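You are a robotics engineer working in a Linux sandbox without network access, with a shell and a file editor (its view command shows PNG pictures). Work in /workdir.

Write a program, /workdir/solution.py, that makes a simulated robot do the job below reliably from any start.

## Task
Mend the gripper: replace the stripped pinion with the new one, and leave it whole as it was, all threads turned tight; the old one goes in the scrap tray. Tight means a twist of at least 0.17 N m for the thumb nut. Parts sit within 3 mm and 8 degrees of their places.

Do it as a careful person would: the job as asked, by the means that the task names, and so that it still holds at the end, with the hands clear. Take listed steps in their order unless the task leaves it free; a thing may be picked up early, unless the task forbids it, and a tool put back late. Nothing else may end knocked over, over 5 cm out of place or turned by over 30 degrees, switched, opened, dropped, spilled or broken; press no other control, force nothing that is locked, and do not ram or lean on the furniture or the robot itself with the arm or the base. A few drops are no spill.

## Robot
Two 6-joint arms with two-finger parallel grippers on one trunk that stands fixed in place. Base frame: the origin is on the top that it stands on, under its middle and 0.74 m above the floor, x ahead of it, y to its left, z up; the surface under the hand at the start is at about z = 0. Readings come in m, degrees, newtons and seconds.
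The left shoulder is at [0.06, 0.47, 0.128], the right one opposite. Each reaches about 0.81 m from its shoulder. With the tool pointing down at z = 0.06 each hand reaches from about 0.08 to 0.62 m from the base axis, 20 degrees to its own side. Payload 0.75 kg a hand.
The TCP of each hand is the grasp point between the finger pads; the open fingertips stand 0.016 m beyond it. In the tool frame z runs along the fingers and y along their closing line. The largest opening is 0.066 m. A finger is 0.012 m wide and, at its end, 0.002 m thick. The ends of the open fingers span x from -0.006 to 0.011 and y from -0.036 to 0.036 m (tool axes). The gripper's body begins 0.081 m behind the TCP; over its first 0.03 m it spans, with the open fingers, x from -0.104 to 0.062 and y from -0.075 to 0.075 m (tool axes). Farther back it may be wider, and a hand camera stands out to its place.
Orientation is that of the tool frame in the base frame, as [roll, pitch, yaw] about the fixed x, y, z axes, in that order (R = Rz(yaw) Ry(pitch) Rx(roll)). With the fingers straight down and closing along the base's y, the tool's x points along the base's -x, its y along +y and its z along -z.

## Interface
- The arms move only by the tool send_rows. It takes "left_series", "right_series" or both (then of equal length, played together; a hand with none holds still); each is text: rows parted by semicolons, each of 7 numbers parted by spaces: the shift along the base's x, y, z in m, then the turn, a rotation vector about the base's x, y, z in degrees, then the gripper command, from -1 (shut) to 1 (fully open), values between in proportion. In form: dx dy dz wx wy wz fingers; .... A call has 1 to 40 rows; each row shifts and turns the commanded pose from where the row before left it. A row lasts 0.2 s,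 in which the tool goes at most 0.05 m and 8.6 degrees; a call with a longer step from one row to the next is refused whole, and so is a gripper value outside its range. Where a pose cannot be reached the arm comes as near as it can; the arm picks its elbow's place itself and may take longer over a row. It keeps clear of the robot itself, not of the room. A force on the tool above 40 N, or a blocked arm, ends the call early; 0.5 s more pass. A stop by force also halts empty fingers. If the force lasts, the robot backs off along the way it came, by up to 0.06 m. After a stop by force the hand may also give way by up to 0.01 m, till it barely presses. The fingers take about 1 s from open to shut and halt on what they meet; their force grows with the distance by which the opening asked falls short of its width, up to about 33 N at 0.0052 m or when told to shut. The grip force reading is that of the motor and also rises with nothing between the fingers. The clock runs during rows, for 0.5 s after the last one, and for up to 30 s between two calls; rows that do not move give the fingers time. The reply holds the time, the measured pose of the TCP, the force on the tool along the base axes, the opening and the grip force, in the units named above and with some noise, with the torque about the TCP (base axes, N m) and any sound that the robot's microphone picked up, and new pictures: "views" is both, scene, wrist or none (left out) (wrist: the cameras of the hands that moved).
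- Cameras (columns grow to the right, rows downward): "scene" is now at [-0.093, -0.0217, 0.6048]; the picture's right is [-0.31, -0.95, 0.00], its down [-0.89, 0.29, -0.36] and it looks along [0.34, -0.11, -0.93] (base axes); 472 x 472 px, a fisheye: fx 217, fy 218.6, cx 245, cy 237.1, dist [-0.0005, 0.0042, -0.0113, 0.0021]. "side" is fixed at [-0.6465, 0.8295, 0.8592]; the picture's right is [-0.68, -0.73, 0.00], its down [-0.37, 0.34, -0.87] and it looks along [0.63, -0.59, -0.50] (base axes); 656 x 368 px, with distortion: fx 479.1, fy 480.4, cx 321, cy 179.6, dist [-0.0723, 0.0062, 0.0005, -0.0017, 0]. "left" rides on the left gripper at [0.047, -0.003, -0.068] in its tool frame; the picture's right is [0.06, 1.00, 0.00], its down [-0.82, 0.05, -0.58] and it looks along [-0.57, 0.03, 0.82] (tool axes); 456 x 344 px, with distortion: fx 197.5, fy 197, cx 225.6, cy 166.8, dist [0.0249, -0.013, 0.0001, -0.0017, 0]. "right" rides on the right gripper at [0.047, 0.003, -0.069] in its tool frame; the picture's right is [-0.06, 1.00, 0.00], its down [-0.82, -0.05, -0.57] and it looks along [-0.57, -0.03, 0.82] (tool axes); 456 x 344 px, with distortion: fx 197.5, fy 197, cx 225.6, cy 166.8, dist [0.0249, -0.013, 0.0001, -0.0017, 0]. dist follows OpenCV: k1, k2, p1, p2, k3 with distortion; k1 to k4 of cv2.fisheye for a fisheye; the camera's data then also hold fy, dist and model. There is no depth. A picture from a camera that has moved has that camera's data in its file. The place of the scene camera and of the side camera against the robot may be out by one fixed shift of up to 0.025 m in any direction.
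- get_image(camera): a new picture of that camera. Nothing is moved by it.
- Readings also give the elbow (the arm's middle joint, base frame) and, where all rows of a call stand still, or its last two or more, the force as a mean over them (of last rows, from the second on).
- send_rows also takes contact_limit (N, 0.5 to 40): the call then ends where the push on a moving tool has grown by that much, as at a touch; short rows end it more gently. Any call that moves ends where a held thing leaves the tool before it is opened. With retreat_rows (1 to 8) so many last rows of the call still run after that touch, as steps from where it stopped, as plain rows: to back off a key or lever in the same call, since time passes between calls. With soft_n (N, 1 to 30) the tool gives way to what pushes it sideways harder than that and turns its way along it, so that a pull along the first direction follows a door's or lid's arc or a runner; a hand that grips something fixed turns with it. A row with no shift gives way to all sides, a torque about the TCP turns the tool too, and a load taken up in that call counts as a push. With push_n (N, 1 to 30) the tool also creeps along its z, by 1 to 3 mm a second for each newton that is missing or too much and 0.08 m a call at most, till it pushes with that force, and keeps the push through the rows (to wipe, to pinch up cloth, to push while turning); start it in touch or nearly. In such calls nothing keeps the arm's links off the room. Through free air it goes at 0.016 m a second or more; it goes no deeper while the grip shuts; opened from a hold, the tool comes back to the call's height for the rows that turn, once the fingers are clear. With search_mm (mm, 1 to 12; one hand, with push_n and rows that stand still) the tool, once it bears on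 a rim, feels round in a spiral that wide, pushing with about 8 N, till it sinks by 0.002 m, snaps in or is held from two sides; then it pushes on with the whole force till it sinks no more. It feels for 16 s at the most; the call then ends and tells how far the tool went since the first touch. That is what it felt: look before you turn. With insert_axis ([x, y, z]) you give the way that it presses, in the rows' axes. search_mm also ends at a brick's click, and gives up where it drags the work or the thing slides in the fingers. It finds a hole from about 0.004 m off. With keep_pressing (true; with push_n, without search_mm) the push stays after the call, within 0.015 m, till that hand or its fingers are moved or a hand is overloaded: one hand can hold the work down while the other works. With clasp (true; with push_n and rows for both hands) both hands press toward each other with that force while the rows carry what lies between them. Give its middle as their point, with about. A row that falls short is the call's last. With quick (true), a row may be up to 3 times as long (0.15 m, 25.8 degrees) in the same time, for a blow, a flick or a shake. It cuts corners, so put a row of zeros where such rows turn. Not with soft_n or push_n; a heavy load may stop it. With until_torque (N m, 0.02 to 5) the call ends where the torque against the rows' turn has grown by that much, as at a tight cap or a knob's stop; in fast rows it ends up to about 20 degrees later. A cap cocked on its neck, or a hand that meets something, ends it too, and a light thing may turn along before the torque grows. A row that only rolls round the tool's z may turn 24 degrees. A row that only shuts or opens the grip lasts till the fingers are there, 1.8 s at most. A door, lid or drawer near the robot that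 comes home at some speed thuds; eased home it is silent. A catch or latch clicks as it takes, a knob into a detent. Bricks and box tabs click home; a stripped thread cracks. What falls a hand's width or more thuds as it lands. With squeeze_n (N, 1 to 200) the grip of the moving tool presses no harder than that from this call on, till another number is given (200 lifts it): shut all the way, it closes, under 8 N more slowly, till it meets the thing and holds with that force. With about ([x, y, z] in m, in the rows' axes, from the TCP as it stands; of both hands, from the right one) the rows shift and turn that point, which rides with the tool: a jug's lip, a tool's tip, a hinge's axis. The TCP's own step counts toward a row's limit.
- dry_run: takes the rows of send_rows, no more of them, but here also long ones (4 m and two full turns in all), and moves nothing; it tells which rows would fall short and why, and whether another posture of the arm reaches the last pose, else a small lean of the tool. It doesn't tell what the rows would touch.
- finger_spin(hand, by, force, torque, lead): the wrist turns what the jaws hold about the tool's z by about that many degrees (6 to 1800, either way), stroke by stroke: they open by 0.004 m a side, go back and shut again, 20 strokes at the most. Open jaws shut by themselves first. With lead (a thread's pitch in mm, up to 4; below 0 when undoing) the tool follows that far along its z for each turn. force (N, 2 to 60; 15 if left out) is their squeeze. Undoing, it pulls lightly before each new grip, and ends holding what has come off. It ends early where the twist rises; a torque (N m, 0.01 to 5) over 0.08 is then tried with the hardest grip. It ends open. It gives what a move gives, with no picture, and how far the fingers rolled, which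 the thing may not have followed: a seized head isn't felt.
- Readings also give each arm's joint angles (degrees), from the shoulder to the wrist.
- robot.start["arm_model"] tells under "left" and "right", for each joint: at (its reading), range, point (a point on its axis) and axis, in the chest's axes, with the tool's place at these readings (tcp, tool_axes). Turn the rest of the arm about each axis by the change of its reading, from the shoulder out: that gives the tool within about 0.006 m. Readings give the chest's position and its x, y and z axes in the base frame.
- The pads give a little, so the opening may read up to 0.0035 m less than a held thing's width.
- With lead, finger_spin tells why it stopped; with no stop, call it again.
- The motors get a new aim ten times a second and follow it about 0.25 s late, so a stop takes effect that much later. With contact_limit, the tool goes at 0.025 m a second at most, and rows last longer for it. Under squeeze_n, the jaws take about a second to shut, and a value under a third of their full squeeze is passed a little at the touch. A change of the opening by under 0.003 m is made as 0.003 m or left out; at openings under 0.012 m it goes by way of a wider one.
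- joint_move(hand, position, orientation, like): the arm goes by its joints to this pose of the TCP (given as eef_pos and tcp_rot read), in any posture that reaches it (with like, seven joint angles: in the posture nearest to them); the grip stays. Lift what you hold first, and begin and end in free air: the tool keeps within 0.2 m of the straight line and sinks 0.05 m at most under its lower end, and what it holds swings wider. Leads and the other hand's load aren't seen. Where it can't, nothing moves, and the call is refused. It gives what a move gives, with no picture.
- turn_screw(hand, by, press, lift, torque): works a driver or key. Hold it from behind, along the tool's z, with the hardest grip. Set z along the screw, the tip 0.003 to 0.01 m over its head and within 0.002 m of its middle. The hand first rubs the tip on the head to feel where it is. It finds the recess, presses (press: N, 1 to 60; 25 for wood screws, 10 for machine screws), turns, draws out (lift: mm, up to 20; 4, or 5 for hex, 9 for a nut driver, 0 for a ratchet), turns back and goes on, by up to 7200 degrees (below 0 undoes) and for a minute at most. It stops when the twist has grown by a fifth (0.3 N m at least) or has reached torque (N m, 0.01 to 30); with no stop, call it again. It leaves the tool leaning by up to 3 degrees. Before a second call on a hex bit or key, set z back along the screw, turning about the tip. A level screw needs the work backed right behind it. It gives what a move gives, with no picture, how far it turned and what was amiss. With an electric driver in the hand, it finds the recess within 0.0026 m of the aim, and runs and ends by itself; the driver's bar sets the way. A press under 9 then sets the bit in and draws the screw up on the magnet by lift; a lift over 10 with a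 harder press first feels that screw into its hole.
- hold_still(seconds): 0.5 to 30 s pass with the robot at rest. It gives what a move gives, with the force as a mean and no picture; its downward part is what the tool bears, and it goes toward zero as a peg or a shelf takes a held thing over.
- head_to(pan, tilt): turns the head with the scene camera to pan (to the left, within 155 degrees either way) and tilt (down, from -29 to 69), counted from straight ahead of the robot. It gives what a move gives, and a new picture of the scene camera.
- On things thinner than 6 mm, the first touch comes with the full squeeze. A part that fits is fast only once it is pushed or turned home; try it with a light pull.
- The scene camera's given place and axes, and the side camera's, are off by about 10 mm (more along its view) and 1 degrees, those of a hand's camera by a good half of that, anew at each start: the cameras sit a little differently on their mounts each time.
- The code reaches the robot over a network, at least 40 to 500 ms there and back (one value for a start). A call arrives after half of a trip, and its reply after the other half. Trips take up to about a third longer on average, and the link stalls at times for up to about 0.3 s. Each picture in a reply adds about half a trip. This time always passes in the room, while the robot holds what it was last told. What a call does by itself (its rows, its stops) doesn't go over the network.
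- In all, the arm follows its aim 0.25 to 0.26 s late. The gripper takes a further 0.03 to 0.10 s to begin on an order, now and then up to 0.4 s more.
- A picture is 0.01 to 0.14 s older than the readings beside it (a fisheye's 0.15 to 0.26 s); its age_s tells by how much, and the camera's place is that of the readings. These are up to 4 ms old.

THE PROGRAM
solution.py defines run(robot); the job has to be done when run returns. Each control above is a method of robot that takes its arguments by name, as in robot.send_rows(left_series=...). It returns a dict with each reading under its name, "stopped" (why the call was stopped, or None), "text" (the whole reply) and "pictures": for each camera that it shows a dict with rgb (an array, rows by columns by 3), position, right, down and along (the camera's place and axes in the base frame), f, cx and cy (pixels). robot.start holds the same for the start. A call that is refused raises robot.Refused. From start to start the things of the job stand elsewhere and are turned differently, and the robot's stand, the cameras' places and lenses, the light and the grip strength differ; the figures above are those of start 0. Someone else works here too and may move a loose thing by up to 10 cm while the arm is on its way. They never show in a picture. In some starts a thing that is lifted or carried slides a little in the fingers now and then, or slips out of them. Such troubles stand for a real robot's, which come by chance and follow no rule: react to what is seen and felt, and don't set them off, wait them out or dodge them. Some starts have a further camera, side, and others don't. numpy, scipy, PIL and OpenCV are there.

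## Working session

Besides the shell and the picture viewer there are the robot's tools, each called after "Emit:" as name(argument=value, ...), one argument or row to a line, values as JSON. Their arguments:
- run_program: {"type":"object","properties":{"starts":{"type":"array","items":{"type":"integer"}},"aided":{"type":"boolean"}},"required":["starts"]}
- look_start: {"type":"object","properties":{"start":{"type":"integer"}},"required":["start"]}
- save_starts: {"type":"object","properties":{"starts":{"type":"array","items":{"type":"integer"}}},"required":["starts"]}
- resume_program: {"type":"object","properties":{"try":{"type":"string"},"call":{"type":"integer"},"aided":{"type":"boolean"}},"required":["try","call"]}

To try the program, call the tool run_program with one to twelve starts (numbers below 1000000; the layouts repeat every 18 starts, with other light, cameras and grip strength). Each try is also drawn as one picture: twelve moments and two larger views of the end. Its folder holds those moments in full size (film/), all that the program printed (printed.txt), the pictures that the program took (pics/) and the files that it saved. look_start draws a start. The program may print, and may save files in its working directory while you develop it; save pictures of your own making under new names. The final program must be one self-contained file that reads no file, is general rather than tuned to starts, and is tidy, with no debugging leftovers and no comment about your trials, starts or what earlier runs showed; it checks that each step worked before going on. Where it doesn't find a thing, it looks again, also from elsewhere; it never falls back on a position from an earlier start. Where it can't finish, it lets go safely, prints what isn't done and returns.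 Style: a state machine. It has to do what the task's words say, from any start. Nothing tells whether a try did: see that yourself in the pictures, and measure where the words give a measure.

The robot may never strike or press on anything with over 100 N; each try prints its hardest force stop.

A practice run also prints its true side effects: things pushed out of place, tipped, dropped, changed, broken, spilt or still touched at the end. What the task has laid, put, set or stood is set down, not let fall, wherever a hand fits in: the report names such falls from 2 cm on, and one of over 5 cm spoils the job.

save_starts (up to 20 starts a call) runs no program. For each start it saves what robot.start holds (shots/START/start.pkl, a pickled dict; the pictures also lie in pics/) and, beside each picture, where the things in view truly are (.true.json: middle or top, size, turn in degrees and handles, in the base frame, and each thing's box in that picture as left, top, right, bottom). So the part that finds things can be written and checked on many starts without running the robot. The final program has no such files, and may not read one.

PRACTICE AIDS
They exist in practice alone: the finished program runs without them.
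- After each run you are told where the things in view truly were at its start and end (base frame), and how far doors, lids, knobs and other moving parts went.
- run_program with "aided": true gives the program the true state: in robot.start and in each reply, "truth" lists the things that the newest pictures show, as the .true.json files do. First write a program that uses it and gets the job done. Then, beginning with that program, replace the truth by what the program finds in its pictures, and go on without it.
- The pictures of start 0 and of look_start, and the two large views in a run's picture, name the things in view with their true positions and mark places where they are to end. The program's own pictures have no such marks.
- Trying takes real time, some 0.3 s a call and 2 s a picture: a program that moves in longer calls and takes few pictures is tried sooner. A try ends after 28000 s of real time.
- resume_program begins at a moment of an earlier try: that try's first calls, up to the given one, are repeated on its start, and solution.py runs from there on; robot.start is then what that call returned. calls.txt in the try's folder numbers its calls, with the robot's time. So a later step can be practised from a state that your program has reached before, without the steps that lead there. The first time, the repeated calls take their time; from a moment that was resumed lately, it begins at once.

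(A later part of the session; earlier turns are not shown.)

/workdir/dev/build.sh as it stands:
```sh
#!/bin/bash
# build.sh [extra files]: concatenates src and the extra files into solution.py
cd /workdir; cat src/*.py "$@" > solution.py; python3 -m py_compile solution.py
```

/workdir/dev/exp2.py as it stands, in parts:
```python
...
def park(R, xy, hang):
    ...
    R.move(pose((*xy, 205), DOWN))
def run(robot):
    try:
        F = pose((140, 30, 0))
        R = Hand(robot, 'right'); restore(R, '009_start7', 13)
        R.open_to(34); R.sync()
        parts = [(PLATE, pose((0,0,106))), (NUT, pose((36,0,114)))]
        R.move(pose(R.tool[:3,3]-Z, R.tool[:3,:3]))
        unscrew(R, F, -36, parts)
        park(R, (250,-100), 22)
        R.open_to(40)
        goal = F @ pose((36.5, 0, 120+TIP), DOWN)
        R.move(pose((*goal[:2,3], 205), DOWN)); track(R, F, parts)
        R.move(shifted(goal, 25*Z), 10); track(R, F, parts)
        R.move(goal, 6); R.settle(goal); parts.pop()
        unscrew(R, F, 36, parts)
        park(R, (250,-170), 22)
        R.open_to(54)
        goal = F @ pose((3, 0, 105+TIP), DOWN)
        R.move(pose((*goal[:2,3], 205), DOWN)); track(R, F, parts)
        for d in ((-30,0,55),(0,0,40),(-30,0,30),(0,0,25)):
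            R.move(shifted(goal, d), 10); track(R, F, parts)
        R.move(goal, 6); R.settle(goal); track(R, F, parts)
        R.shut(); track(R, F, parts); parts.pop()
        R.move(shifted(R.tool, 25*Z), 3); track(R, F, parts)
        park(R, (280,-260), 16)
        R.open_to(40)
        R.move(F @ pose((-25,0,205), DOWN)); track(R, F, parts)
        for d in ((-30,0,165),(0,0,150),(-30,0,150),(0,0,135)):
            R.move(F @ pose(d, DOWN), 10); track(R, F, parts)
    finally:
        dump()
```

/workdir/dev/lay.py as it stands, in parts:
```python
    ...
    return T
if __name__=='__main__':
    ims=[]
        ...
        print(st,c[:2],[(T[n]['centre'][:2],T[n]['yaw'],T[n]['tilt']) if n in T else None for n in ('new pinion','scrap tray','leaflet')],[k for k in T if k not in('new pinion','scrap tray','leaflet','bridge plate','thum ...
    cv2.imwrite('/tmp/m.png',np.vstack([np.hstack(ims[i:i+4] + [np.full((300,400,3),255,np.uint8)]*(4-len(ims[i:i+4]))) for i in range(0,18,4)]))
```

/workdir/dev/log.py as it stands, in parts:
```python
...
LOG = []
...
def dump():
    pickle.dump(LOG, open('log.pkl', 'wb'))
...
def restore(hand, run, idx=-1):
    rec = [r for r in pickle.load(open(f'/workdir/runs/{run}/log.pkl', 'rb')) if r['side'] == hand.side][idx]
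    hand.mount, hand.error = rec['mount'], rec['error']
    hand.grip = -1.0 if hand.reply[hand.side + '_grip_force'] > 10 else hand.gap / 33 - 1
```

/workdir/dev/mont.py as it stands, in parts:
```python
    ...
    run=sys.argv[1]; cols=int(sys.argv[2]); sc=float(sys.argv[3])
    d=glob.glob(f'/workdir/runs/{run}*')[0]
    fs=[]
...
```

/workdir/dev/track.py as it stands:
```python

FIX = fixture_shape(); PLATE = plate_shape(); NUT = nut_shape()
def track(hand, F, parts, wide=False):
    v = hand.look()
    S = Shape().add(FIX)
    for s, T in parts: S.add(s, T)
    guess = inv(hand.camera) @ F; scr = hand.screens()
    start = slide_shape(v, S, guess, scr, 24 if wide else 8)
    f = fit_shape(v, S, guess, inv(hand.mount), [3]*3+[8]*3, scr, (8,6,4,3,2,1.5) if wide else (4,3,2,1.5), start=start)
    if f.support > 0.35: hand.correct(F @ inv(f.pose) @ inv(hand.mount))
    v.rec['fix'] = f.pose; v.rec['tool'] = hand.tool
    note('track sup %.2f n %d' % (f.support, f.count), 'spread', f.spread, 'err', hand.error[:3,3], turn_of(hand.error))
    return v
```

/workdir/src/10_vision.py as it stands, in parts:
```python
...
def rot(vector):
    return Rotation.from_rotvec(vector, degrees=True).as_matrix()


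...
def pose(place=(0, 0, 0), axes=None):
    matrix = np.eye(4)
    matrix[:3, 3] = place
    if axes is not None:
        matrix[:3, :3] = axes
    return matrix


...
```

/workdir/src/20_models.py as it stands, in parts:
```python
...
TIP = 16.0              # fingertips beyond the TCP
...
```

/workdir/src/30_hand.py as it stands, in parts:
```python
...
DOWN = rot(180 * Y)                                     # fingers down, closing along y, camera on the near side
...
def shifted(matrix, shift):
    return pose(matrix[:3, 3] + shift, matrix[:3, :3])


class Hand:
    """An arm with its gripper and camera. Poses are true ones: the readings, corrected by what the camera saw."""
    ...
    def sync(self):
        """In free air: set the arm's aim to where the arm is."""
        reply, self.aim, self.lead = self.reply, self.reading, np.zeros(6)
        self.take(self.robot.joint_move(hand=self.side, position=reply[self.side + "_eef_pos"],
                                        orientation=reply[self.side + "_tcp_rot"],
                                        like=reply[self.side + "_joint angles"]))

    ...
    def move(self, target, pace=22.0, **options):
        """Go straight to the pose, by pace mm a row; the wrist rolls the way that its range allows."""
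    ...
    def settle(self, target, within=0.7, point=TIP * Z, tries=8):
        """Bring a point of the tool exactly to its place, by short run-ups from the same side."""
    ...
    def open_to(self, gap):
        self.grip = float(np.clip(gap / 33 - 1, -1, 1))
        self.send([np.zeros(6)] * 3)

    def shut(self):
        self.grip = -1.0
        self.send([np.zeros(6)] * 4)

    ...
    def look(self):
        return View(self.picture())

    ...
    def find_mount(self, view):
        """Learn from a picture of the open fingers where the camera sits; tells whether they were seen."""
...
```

Emit:
resume_program(
  try="009_start7",
  call=122,
  aided=true,
)

```text
start 7: the program ran to its end; ended at 806 s after 213 calls; force stops 0; side effects: none; picture: runs/010_start7/film.png
truly, at the start (base frame, m): new pinion middle [0.091, 0.22, 0.01], turned -128.0 degrees; bridge plate middle [0.14, 0.03, 0.11], turned -90.0 degrees; thumb nut middle [0.104, 0.03, 0.124], turned -90.0 degrees; thumb nut middle [0.176, 0.03, 0.124], turned -90.0 degrees; scrap tray top [0.119, -0.185, 0.004], turned -117.0 degrees; peg stand middle [0.16, 0.27, 0.012], turned -90.0 degrees; light switch rocker middle [0.586, -0.486, 0.453], turned to 7.0 degrees (shut -7.0, open 7.0); second light switch rocker middle [0.586, -0.513, 0.453], turned to 7.0 degrees (shut -7.0, open 7.0); leaflet middle [0.419, -0.015, 0.133], turned -77.0 degrees
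truly, at the end (base frame, m): new pinion middle [0.091, 0.22, 0.01], turned -128.0 degrees; brass bush middle [0.14, 0.03, 0.1], turned -90.0 degrees; bridge plate middle [0.28, -0.261, 0.004], turned -90.0 degrees; thumb nut middle [0.251, -0.1, 0.01], turned -36.0 degrees; thumb nut middle [0.253, -0.167, 0.01], turned -36.0 degrees; stripped pinion middle [0.14, 0.03, 0.084], turned -90.0 degrees; scrap tray top [0.119, -0.185, 0.004], turned -117.0 degrees; scrap tray middle [0.119, -0.185, 0.016], turned -117.0 degrees; peg stand middle [0.16, 0.27, 0.012], turned -90.0 degrees; leaflet middle [0.419, -0.015, 0.133], turned -77.0 degrees
truly, parts that move: light switch rocker turns from -7 (shut) to 7 (open) degrees: 7 at the start, 7 to 7 on the way, 7 at the end; second light switch rocker turns from -7 (shut) to 7 (open) degrees: 7 at the start, 7 to 7 on the way, 7 at the end
```

```bash
cd /workdir; grep "STROKE\|^\[\|PARK\|track\|TEXT" runs/010_start7/log.txt | cut -c1-150; grep -B8 -A6 PARK runs/010_start7/log.txt | grep -v look | cut -c1-140
```

```text
STROKE 0 z 137.96654094541248 rise 5.299999999999983
[([0.104, 0.029, 0.137], 73.0), ([0.176, 0.03, 0.124], -90.0)]
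track sup 0.74 n 492 spread [0.07 0.09 0.07 0.12 0.11 0.1 ] err [-0.97  1.62 -1.12] [ 0.08 -0.62  0.21]
track sup 0.71 n 808 spread [0.07 0.06 0.04 0.11 0.1  0.1 ] err [-0.87  1.83 -1.1 ] [-0.05 -0.97  0.02]
PARK 22 [251.73 -99.47  16.1 ]
track sup 0.76 n 1110 spread [0.06 0.04 0.02 0.06 0.11 0.07] err [-0.08  1.43 -1.6 ] [-0.03 -0.41  0.  ]
track sup 0.79 n 1078 spread [0.05 0.04 0.01 0.03 0.06 0.04] err [-0.36  1.56 -1.46] [-0.01 -0.5   0.02]
STROKE 0 z 135.03834039250015 rise 0.4000000000000057
STROKE 1 z 137.63834039250014 rise 0.20000000000001705
STROKE 2 z 135.83834039250016 rise 0.09999999999999432
STROKE 3 z 139.03834039250015 rise 0.09999999999999432
STROKE 4 z 136.33834039250016 rise 0.09999999999999432
STROKE 5 z 139.73834039250013 rise 0.10000000000002274
STROKE 6 z 137.83834039250016 rise 0.19999999999998863
STROKE 7 z 139.33834039250016 rise 0.09999999999999432
STROKE 8 z 140.13834039250014 rise 0.09999999999999432
STROKE 9 z 139.13834039250014 rise 0.20000000000001705
STROKE 10 z 141.43834039250015 rise 0.09999999999999432
STROKE 11 z 143.13834039250014 rise 0.0
STROKE 12 z 146.13834039250017 rise 8.599999999999994
[([0.251, -0.1, 0.01], -36.0), ([0.176, 0.03, 0.141], 73.0)]
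track sup 0.61 n 769 spread [0.05 0.05 0.04 0.06 0.08 0.08] err [-0.83  1.67 -1.29] [ 0.01 -0.43  0.01]
track sup 0.79 n 933 spread [0.05 0.04 0.02 0.03 0.07 0.05] err [ 0.03  1.39 -1.34] [ 0.02 -0.47  0.04]
PARK 22 [ 252.53 -167.31   22.76]
track sup 0.73 n 1142 spread [0.06 0.05 0.03 0.09 0.11 0.08] err [-0.96  1.6  -1.19] [ 0.01 -0.79  0.  ]
track sup 0.79 n 890 spread [0.07 0.05 0.04 0.11 0.12 0.11] err [-1.23  1.79 -1.82] [ 0.04 -1.05 -0.04]
track sup 0.73 n 975 spread [0.05 0.04 0.02 0.04 0.06 0.06] err [-0.57  1.54 -1.65] [-0.12 -0.74  0.06]
track sup 0.76 n 786 spread [0.07 0.05 0.04 0.09 0.08 0.1 ] err [-1.11  1.85 -1.58] [ 0.01 -1.1   0.05]
track sup 0.73 n 896 spread [0.05 0.04 0.02 0.04 0.06 0.05] err [-0.61  1.62 -1.54] [-0.11 -0.8   0.03]
track sup 0.73 n 720 spread [0.04 0.04 0.02 0.02 0.03 0.05] err [-0.51  1.61 -1.55] [-0.1  -0.72  0.02]
track sup 0.72 n 696 spread [0.05 0.04 0.02 0.03 0.04 0.06] err [-0.59  1.47 -1.51] [ 0.02 -0.73  0.05]
track sup 0.46 n 648 spread [0.06 0.04 0.03 0.03 0.07 0.05] err [-0.57  1.67 -1.55] [-0.19 -0.85  0.08]
PARK 16 [ 282.63 -260.93   14.75]
track sup 0.65 n 985 spread [0.1  0.05 0.06 0.13 0.22 0.12] err [-1.38  2.03 -1.91] [-0.1  -0.97 -0.04]
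track sup 0.59 n 749 spread [0.12 0.07 0.05 0.14 0.22 0.13] err [-0.78  1.89 -1.86] [-0.14 -1.   -0.05]
track sup 0.61 n 934 spread [0.06 0.04 0.03 0.04 0.08 0.06] err [-0.58  2.03 -1.29] [-0.07 -0.81  0.08]
track sup 0.55 n 657 spread [0.1  0.07 0.05 0.13 0.17 0.12] err [-0.8   2.26 -1.83] [-0.14 -0.94 -0.05]
track sup 0.66 n 871 spread [0.06 0.03 0.03 0.03 0.07 0.07] err [-0.62  1.85 -1.36] [-0.09 -0.97  0.07]
track sup 0.71 n 808 spread [0.07 0.06 0.04 0.11 0.1  0.1 ] err [-0.87  1.83 -1.1 ] [-0.05 -0.97  0.02]
    t 331.0 r p [103.2  29.5 204.2] r [-0.2  0.3  0.1] gap 22.8 gf 32.9 F [-1.6, -22.9, -10.7] T [0.39, -0.06, 0.0] q5 84.5 
    t 334.8 r p [250.8 -99.5 209.3] r [ 0.4 -0.3 -0.1] gap 22.8 gf 32.7 F [1.6, 2.8, 1.4] T [-0.23, 0.01, 0.04] q5 62.1 
    t 338.0 r p [ 248.9 -101.    45.5] r [-0.2  0.3  0.1] gap 22.8 gf 32.8 F [-2.2, -4.1, -1.8] T [0.28, -0.07, -0.04] q5 61.4 
    t 342.0 r p [251.7 -99.5  16.1] r [-0.2 -0.3  0. ] gap 22.8 gf 33.5 F [3.4, 4.8, 14.9] T [-0.36, 0.25, -0.07] q5 61.7 
PARK 22 [251.73 -99.47  16.1 ]
    t 344.1 r p [251.8 -99.4  16.1] r [-0.1 -0.4  0. ] gap 22.8 gf 33.4 F [2.1, 3.1, 5.3] T [-0.34, 0.24, -0.03] q5 61.7 
    t 346.1 r p [251.8 -99.4  16.1] r [-0.1 -0.4  0. ] gap 36.7 gf 0.0 F [1.2, 1.4, 0.3] T [0.18, 0.01, 0.0] q5 61.7 
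    t 348.8 r p [251.7 -98.9  40.9] r [-0.4 -0.1  0. ] gap 36.7 gf 0.0 F [2.0, 4.2, -1.2] T [-0.32, 0.07, 0.07] q5 61.7 
    t 351.5 r p [ 249.  -100.   109.8] r [0. 0. 0.] gap 36.7 gf 0.0 F [2.5, 4.9, 0.7] T [-0.35, 0.08, -0.02] q5 61.8 
--
track sup 0.79 n 933 spread [0.05 0.04 0.02 0.03 0.07 0.05] err [ 0.03  1.39 -1.34] [ 0.02 -0.47  0.04]
    t 706.0 r p [176.8  28.2 209.1] r [0.3 0.  0. ] gap 22.8 gf 33.2 F [-6.0, -26.2, -12.1] T [0.33, -0.2, -0.02] q5 76.7 
    t 709.9 r p [ 250.4 -165.2  209.4] r [ 0.  -0.2  0.3] gap 22.8 gf 32.9 F [2.4, 3.3, -0.9] T [0.25, -0.16, 0.01] q5 57.3 
    t 713.0 r p [ 250.2 -171.1   44.2] r [-0.1  0.2 -0.1] gap 22.8 gf 32.9 F [0.8, 1.0, -1.4] T [0.06, -0.12, -0.02] q5 56.7 
    t 717.1 r p [ 252.5 -167.3   22.8] r [ 0.5 -0.4  0. ] gap 22.8 gf 32.7 F [1.1, -2.2, 24.7] T [-0.49, 0.43, -0.02] q5 56.9 
PARK 22 [ 252.53 -167.31   22.76]
    t 719.2 r p [ 252.6 -167.1   22.8] r [ 0.6 -0.5  0.1] gap 22.8 gf 32.2 F [2.7, 3.2, 17.3] T [-0.63, 0.26, 0.06] q5 56.8 
    t 721.6 r p [ 252.7 -167.    22.9] r [ 0.6 -0.5  0.1] gap 36.8 gf 0.1 F [0.3, 0.2, -0.2] T [-0.1, 0.05, -0.03] q5 56.8 
    t 724.2 r p [ 250.3 -170.7   43.1] r [-0.2  0.1 -0.3] gap 36.8 gf 0.0 F [-4.9, -5.4, -6.0] T [0.2, -0.25, 0.07] q5 57.2 
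    t 726.9 r p [ 249.9 -170.7  110.9] r [ 0.  -0.2  0.4] gap 36.8 gf 0.1 F [-0.2, 0.1, -3.1] T [-0.15, 0.0, 0.05] q5 56.7 
--
track sup 0.46 n 648 spread [0.06 0.04 0.03 0.03 0.07 0.05] err [-0.57  1.67 -1.55] [-0.19 -0.85  0.08]
    t 763.8 r p [143.9  28.7 205.9] r [ 0.2 -0.1  0.3] gap 39.1 gf 33.0 F [0.9, 8.3, 3.3] T [-0.41, -0.06, -0.01] q5 79.9 
    t 768.8 r p [ 280.  -260.6  213.5] r [ 0.9 -0.8 -0.1] gap 39.1 gf 33.1 F [3.6, 2.4, 3.8] T [-0.15, 0.11, 0.0] q5 42.8 
    t 772.0 r p [ 277.  -259.    37.6] r [-0.3  0.9  0.4] gap 39.1 gf 32.9 F [-5.8, -4.1, -2.8] T [0.26, -0.31, -0.04] q5 42.0 
    t 775.9 r p [ 282.6 -260.9   14.8] r [ 0.  -0.   0.1] gap 39.1 gf 32.8 F [-5.6, -5.9, 38.8] T [0.34, 0.64, 0.06] q5 41.8 
PARK 16 [ 282.63 -260.93   14.75]
    t 777.9 r p [ 282.6 -260.9   14.9] r [ 0.1 -0.1  0.1] gap 39.1 gf 32.9 F [-5.5, -3.9, 27.4] T [-0.18, 0.5, 0.17] q5 41.8 
    t 780.7 r p [ 282.8 -264.6   15. ] r [-0.6  0.1  0.2] gap 51.7 gf 0.0 F [-0.5, -4.7, 7.8] T [0.3, -0.02, -0.04] q5 41.6 
    t 783.4 r p [ 283.8 -260.9   36.3] r [-0.2 -0.  -0.2] gap 53.1 gf 0.0 F [3.7, 3.2, -4.3] T [0.19, -0.07, -0.03] q5 42.2 
    t 786.1 r p [ 276.5 -260.1  111.3] r [ 0.1 -0.2 -0.1] gap 53.1 gf 0.0 F [-0.6, 0.5, -2.2] T [0.0, 0.19, -0.03] q5 43.2 
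```

```bash
cd /workdir; cat > dev/lv.py <<'E'
import sys,pickle,glob,numpy as np,cv2
def load(run): return pickle.load(open(glob.glob(f'/workdir/runs/{run}*')[0]+'/log.pkl','rb'))
def grid(ims,cols,out='/tmp/m.png'):
    h=max(i.shape[0] for i in ims); w=max(i.shape[1] for i in ims); rows=(len(ims)+cols-1)//cols
    M=np.zeros((rows*h,cols*w,3),np.uint8)
    for k,im in enumerate(ims): M[k//cols*h:k//cols*h+im.shape[0],k%cols*w:k%cols*w+im.shape[1]]=im
    cv2.imwrite(out,M)
def show(rec,sc,crop=None,gamma=0.7):
    im=rec['picture']['rgb'][...,::-1]
    if im.shape[0]==344: im=im[::-1,::-1]
    im=(255*(im/255.)**gamma).astype(np.uint8)
    if crop: im=im[crop[1]:crop[3],crop[0]:crop[2]]
    im=cv2.resize(im,None,fx=sc,fy=sc,interpolation=cv2.INTER_CUBIC if sc>1 else cv2.INTER_AREA).copy()
    cv2.putText(im,str(rec['n'])+' '+rec.get('tag',''),(4,14),0,0.5,(0,255,255),1); return im
if __name__=='__main__':
    L=load(sys.argv[1]); cols=int(sys.argv[2]); sc=float(sys.argv[3]); crop=None; idx=[]
    for a in sys.argv[4:]:
        if ',' in a: crop=list(map(int,a.split(',')))
        elif ':' in a: idx+=list(range(len(L)))[slice(*[int(x) if x else None for x in a.split(':')])]
        else: idx.append(int(a))
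    grid([show(L[i],sc,crop) for i in idx],cols)
E
grep -c look runs/010_start7/log.txt; python3 dev/lv.py 010 2 2.6 -4: 80,100,380,344
```

```text
39
```

View /tmp/m.png

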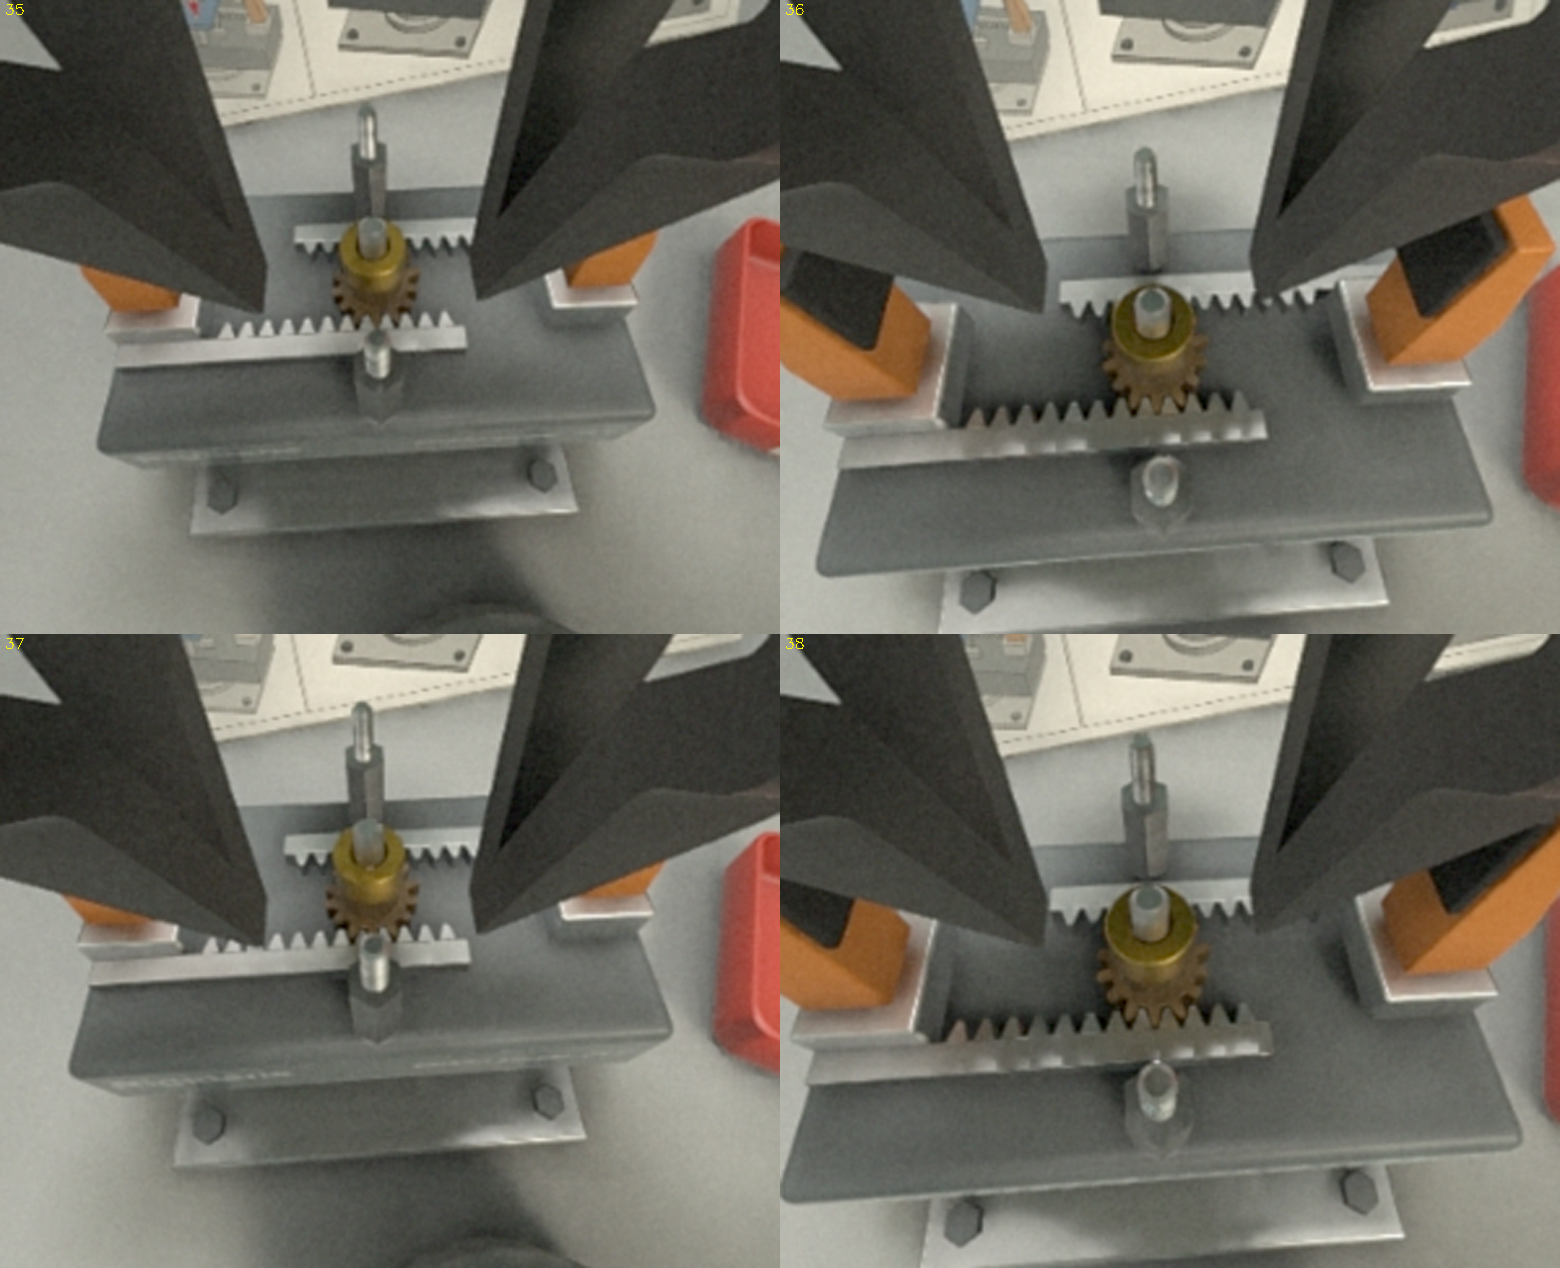

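```bash
cd /workdir; tail -2 runs/010_start7/calls.txt; python3 - <<'E'
s=open('/workdir/dev/exp2.py').read()
s=s[:s.index('def run')].replace("hang-8","hang-4")+'''def run(robot):
    try:
        F = pose((140, 30, 0))
        R = Hand(robot, 'right'); restore(R, '010_start7', -1)
        R.sync(); parts = []
        D = rot(40*Z) @ DOWN
        for name, tip, xy, hang in (('bush', 95.5, (250,-340), 16), ('pinion', 84, (119,-185), 30)):
            R.open_to(32)
            goal = F @ pose((0, 0, tip+TIP), D) @ pose(-2*X)
            R.move(pose(goal[:3,3]*[1,1,0]+[0,0,150], D), 12); track(R, F, parts)
            R.move(goal, 6); track(R, F, parts); R.settle(goal); track(R, F, parts)
            R.shut(); track(R, F, parts)
            R.move(shifted(R.tool, 15*Z), 3); track(R, F, parts)
            R.move(shifted(R.tool, 35*Z), 5); track(R, F, parts)
            park(R, xy, hang)
            R.move(F @ pose((-25,0,205), DOWN)); track(R, F, parts)
            for d in ((-30,0,150),(0,0,140)):
                R.move(F @ pose(d, DOWN), 10); track(R, F, parts)
        R.move(F @ pose((0,0,205), DOWN)); R.move(pose((200,-420,250), DOWN))
        L = Hand(robot, 'left'); L.sync()
        L.find_mount(L.look())
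        L.move(pose((91,220,150), DOWN)); L.look()
        for d, yaw in (((-20,0,90),0),((0,0,65),0),((0,0,50),0),((0,0,50),30),((0,0,50),-40)):
            L.move(pose(np.array([91,220,0])+d, rot(yaw*Z) @ DOWN)); L.look()
        L.move(pose((91,220,150), DOWN)); L.move(pose((150,270,110), DOWN)); L.look(); L.move(pose((160,270,70), DOWN)); L.look()
        L.move(pose((200,420,250), DOWN))
        r = robot.head_to(pan=0, tilt=69); LOG.append(dict(picture=r['pictures']['scene'], n=len(LOG), side='scene'))
    finally:
        dump()
'''
open('/workdir/dev/exp2.py','w').write(s)
E
dev/build.sh dev/log.py dev/track.py dev/exp2.py
```

```text
334 806.0 s send_rows
335 806.2 s get_image
```

Emit:
resume_program(
  try="010_start7",
  call=335,
  aided=true,
)

```text
start 7: the program ran to its end; ended at 974 s after 97 calls; force stops 0; side effects: none; picture: runs/011_start7/film.png
truly, at the start (base frame, m): new pinion middle [0.091, 0.22, 0.01], turned -128.0 degrees; bridge plate middle [0.14, 0.03, 0.11], turned -90.0 degrees; thumb nut middle [0.104, 0.03, 0.124], turned -90.0 degrees; thumb nut middle [0.176, 0.03, 0.124], turned -90.0 degrees; scrap tray top [0.119, -0.185, 0.004], turned -117.0 degrees; peg stand middle [0.16, 0.27, 0.012], turned -90.0 degrees; light switch rocker middle [0.586, -0.486, 0.453], turned to 7.0 degrees (shut -7.0, open 7.0); second light switch rocker middle [0.586, -0.513, 0.453], turned to 7.0 degrees (shut -7.0, open 7.0); leaflet middle [0.419, -0.015, 0.133], turned -77.0 degrees
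truly, at the end (base frame, m): new pinion middle [0.091, 0.22, 0.01], turned -128.0 degrees; brass bush middle [0.253, -0.341, 0.006], turned -130.0 degrees; bridge plate middle [0.28, -0.261, 0.004], turned -90.0 degrees; thumb nut middle [0.251, -0.1, 0.01], turned -36.0 degrees; thumb nut middle [0.253, -0.167, 0.01], turned -36.0 degrees; stripped pinion middle [0.116, -0.182, 0.014], turned -131.0 degrees; scrap tray top [0.119, -0.184, 0.004], turned -117.0 degrees; peg stand middle [0.16, 0.27, 0.012], turned -90.0 degrees; scrap tray middle [0.119, -0.184, 0.016], turned -117.0 degrees; light switch rocker middle [0.586, -0.486, 0.453], turned to 7.0 degrees (shut -7.0, open 7.0); second light switch rocker middle [0.586, -0.513, 0.453], turned to 7.0 degrees (shut -7.0, open 7.0)
truly, parts that move: light switch rocker turns from -7 (shut) to 7 (open) degrees: 7 at the start, 7 to 7 on the way, 7 at the end; second light switch rocker turns from -7 (shut) to 7 (open) degrees: 7 at the start, 7 to 7 on the way, 7 at the end
```

```bash
cd /workdir; grep -v "^    t" runs/011_start7/log.txt | cut -c1-150 | sed 's/spread.*err/err/' | paste - - | cut -c1-150; grep -B3 -A4 PARK runs/011_start7/log.txt | grep -v look | cut -c1-140; python3 dev/lv.py 011 4 2.0 3 4 5 8 19 20 21 30 36 38 39 42 128,110,328,300
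```

```text
      TEXT taken	  look 0 right t 812.2
track sup 0.67 n 768 err [-0.7   1.34 -1.34] [-0.14 -0.46  0.06]	  look 1 right t 815.4
track sup 0.59 n 501 err [-0.67  1.6  -1.08] [-0.07 -0.47  0.08]	  look 2 right t 824.2
track sup 0.61 n 545 err [-0.5   1.02 -1.16] [-0.18 -0.42  0.07]	  look 3 right t 826.5
track sup 0.58 n 483 err [-0.5   1.93 -1.26] [ 0.04 -0.48  0.06]	  look 4 right t 829.7
track sup 0.60 n 575 err [-0.7   1.84 -0.9 ] [ 0.02 -0.5   0.04]	  look 5 right t 833.0
track sup 0.65 n 715 err [-0.66  1.59 -1.57] [ 0.04 -0.57  0.03]	  look 6 right t 836.4
  look 7 right t 845.0	  look 8 right t 848.7
PARK 16 [ 252.64 -340.01   15.83]	  look 9 right t 852.8
  look 10 right t 855.5	  look 11 right t 858.1
  look 12 right t 866.2	track sup 0.64 n 909 err [-1.01  1.43 -1.85] [ 0.16 -0.87  0.04]
  look 13 right t 869.0	track sup 0.55 n 668 err [-0.65  1.8  -1.5 ] [-0.01 -0.8   0.18]
  look 14 right t 871.7	track sup 0.62 n 888 err [-0.61  1.98 -1.56] [-0.2  -0.79  0.03]
  look 15 right t 876.4	track sup 0.71 n 807 err [-0.7   1.78 -1.28] [ 0.02 -0.49  0.01]
  look 16 right t 880.1	track sup 0.56 n 448 err [-0.73  1.72 -1.44] [ 0.12 -0.43 -0.01]
  look 17 right t 886.0	track sup 0.57 n 459 err [-0.25  1.99 -1.26] [ 0.06 -0.41  0.03]
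  look 18 right t 888.4	track sup 0.53 n 386 err [-0.37  2.06 -1.31] [-0.02 -0.59  0.03]
  look 19 right t 891.5	track sup 0.60 n 499 err [-0.68  2.11 -1.55] [-0.   -0.6   0.04]
  look 20 right t 895.0	track sup 0.65 n 672 err [-0.58  1.72 -1.37] [ 0.04 -0.51  0.1 ]
  look 21 right t 898.4	  look 22 right t 905.4
  look 23 right t 909.1	PARK 30 [ 118.22 -183.08   27.83]
  look 24 right t 913.5	  look 25 right t 916.2
  look 26 right t 918.7	  look 27 right t 925.2
track sup 0.66 n 1018 err [-1.23  1.97 -1.92] [-0.04 -0.95 -0.08]	  look 28 right t 928.1
track sup 0.57 n 664 err [-0.52  1.64 -1.42] [ 0.02 -0.79  0.11]	  look 29 right t 930.9
track sup 0.61 n 899 err [-0.69  1.89 -1.48] [-0.17 -0.79  0.04]	      TEXT taken
  look 30 left t 940.5	  look 31 left t 946.2
  look 32 left t 948.7	  look 33 left t 951.0
  look 34 left t 953.1	  look 35 left t 956.0
  look 36 left t 960.2	  look 37 left t 965.9
  look 38 left t 968.2	
    t 848.7 r p [ 252.6 -340.    15.8] r [ 0.  -0.4  0.3] gap 18.8 gf 32.9 F [-4.3, -0.6, 26.2] T [-0.24, 0.45, 0.03] q5 33.1 
PARK 16 [ 252.64 -340.01   15.83]
    t 850.8 r p [ 252.8 -339.9   15.5] r [ 0.  -0.5  0.3] gap 18.8 gf 33.1 F [-0.4, 0.7, 15.4] T [-0.32, 0.35, 0.13] q5 33.1 
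    t 852.8 r p [ 252.8 -339.9   15.6] r [ 0.  -0.5  0.3] gap 32.8 gf 0.1 F [-0.3, -0.4, -1.7] T [0.06, -0.15, 0.05] q5 33.1 
    t 855.5 r p [ 251.5 -340.2   42.1] r [ 0.  -0.2  0. ] gap 32.8 gf 0.0 F [2.8, 2.8, -0.7] T [-0.26, 0.35, 0.0] q5 33.3 
--
    t 909.1 r p [ 118.2 -183.1   27.8] r [ 0.  -0.  -0.3] gap 16.8 gf 33.1 F [0.7, 3.2, 20.5] T [-0.6, 0.15, 0.08] q5 77.9 
PARK 30 [ 118.22 -183.08   27.83]
    t 911.1 r p [ 118.3 -182.8   27.8] r [ 0.2 -0.1 -0.3] gap 16.8 gf 32.8 F [0.2, 2.8, 7.9] T [-0.44, 0.07, 0.03] q5 77.9 
    t 913.5 r p [ 118.3 -182.7   27.9] r [ 0.2 -0.1 -0.3] gap 30.8 gf 0.1 F [0.2, 1.2, 0.9] T [-0.36, -0.07, 0.06] q5 77.9 
    t 916.2 r p [ 118.1 -185.3   56.1] r [ 0.2 -0.1 -0.3] gap 30.8 gf 0.0 F [-0.4, 4.2, -1.5] T [-0.42, 0.01, 0.04] q5 77.9 Traceback (most recent call last):
  File "/workdir/dev/lv.py", line 21, in <module>
    grid([show(L[i],sc,crop) for i in idx],cols)
               ~^^^
IndexError: list index out of range
```

View /tmp/m.png

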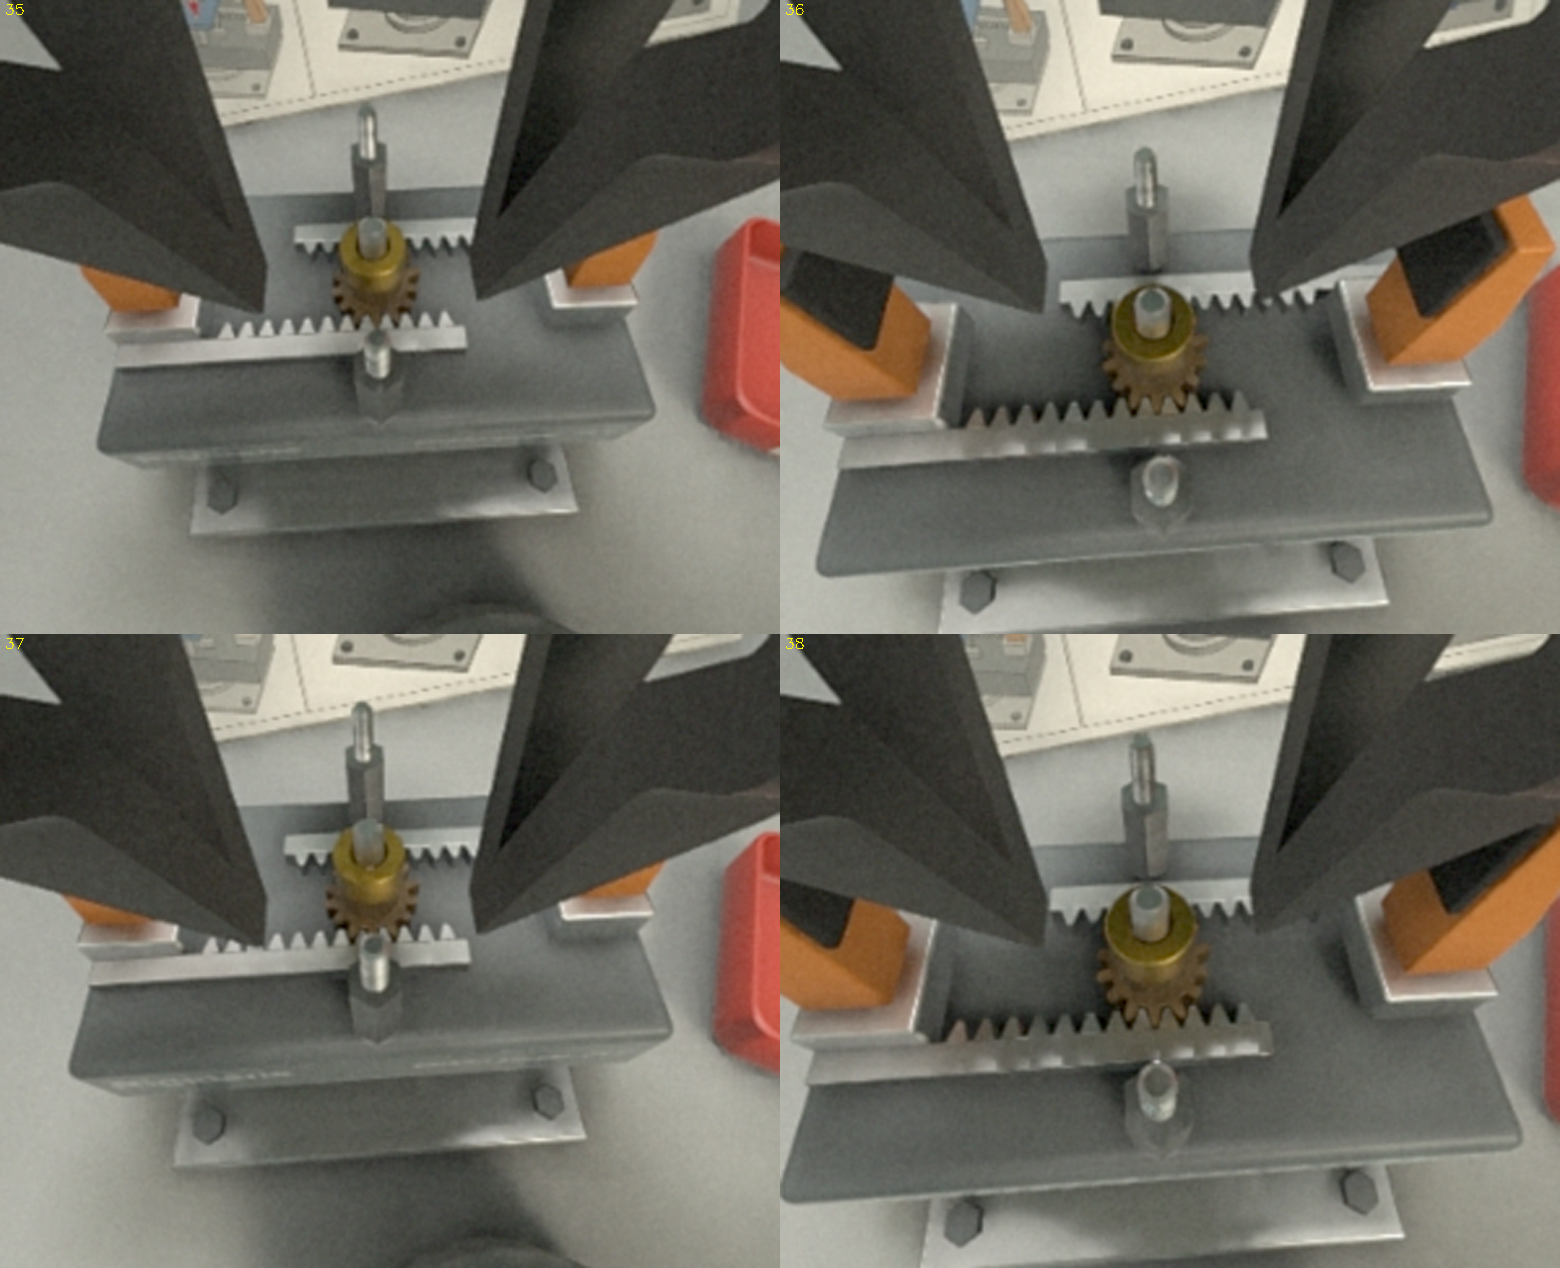

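```bash
cd /workdir; python3 dev/lv.py 011 4 2.4 3 5 9 11 18 20 24 29 32 34 35 38 148,125,308,285
```

```text
(no output)
```

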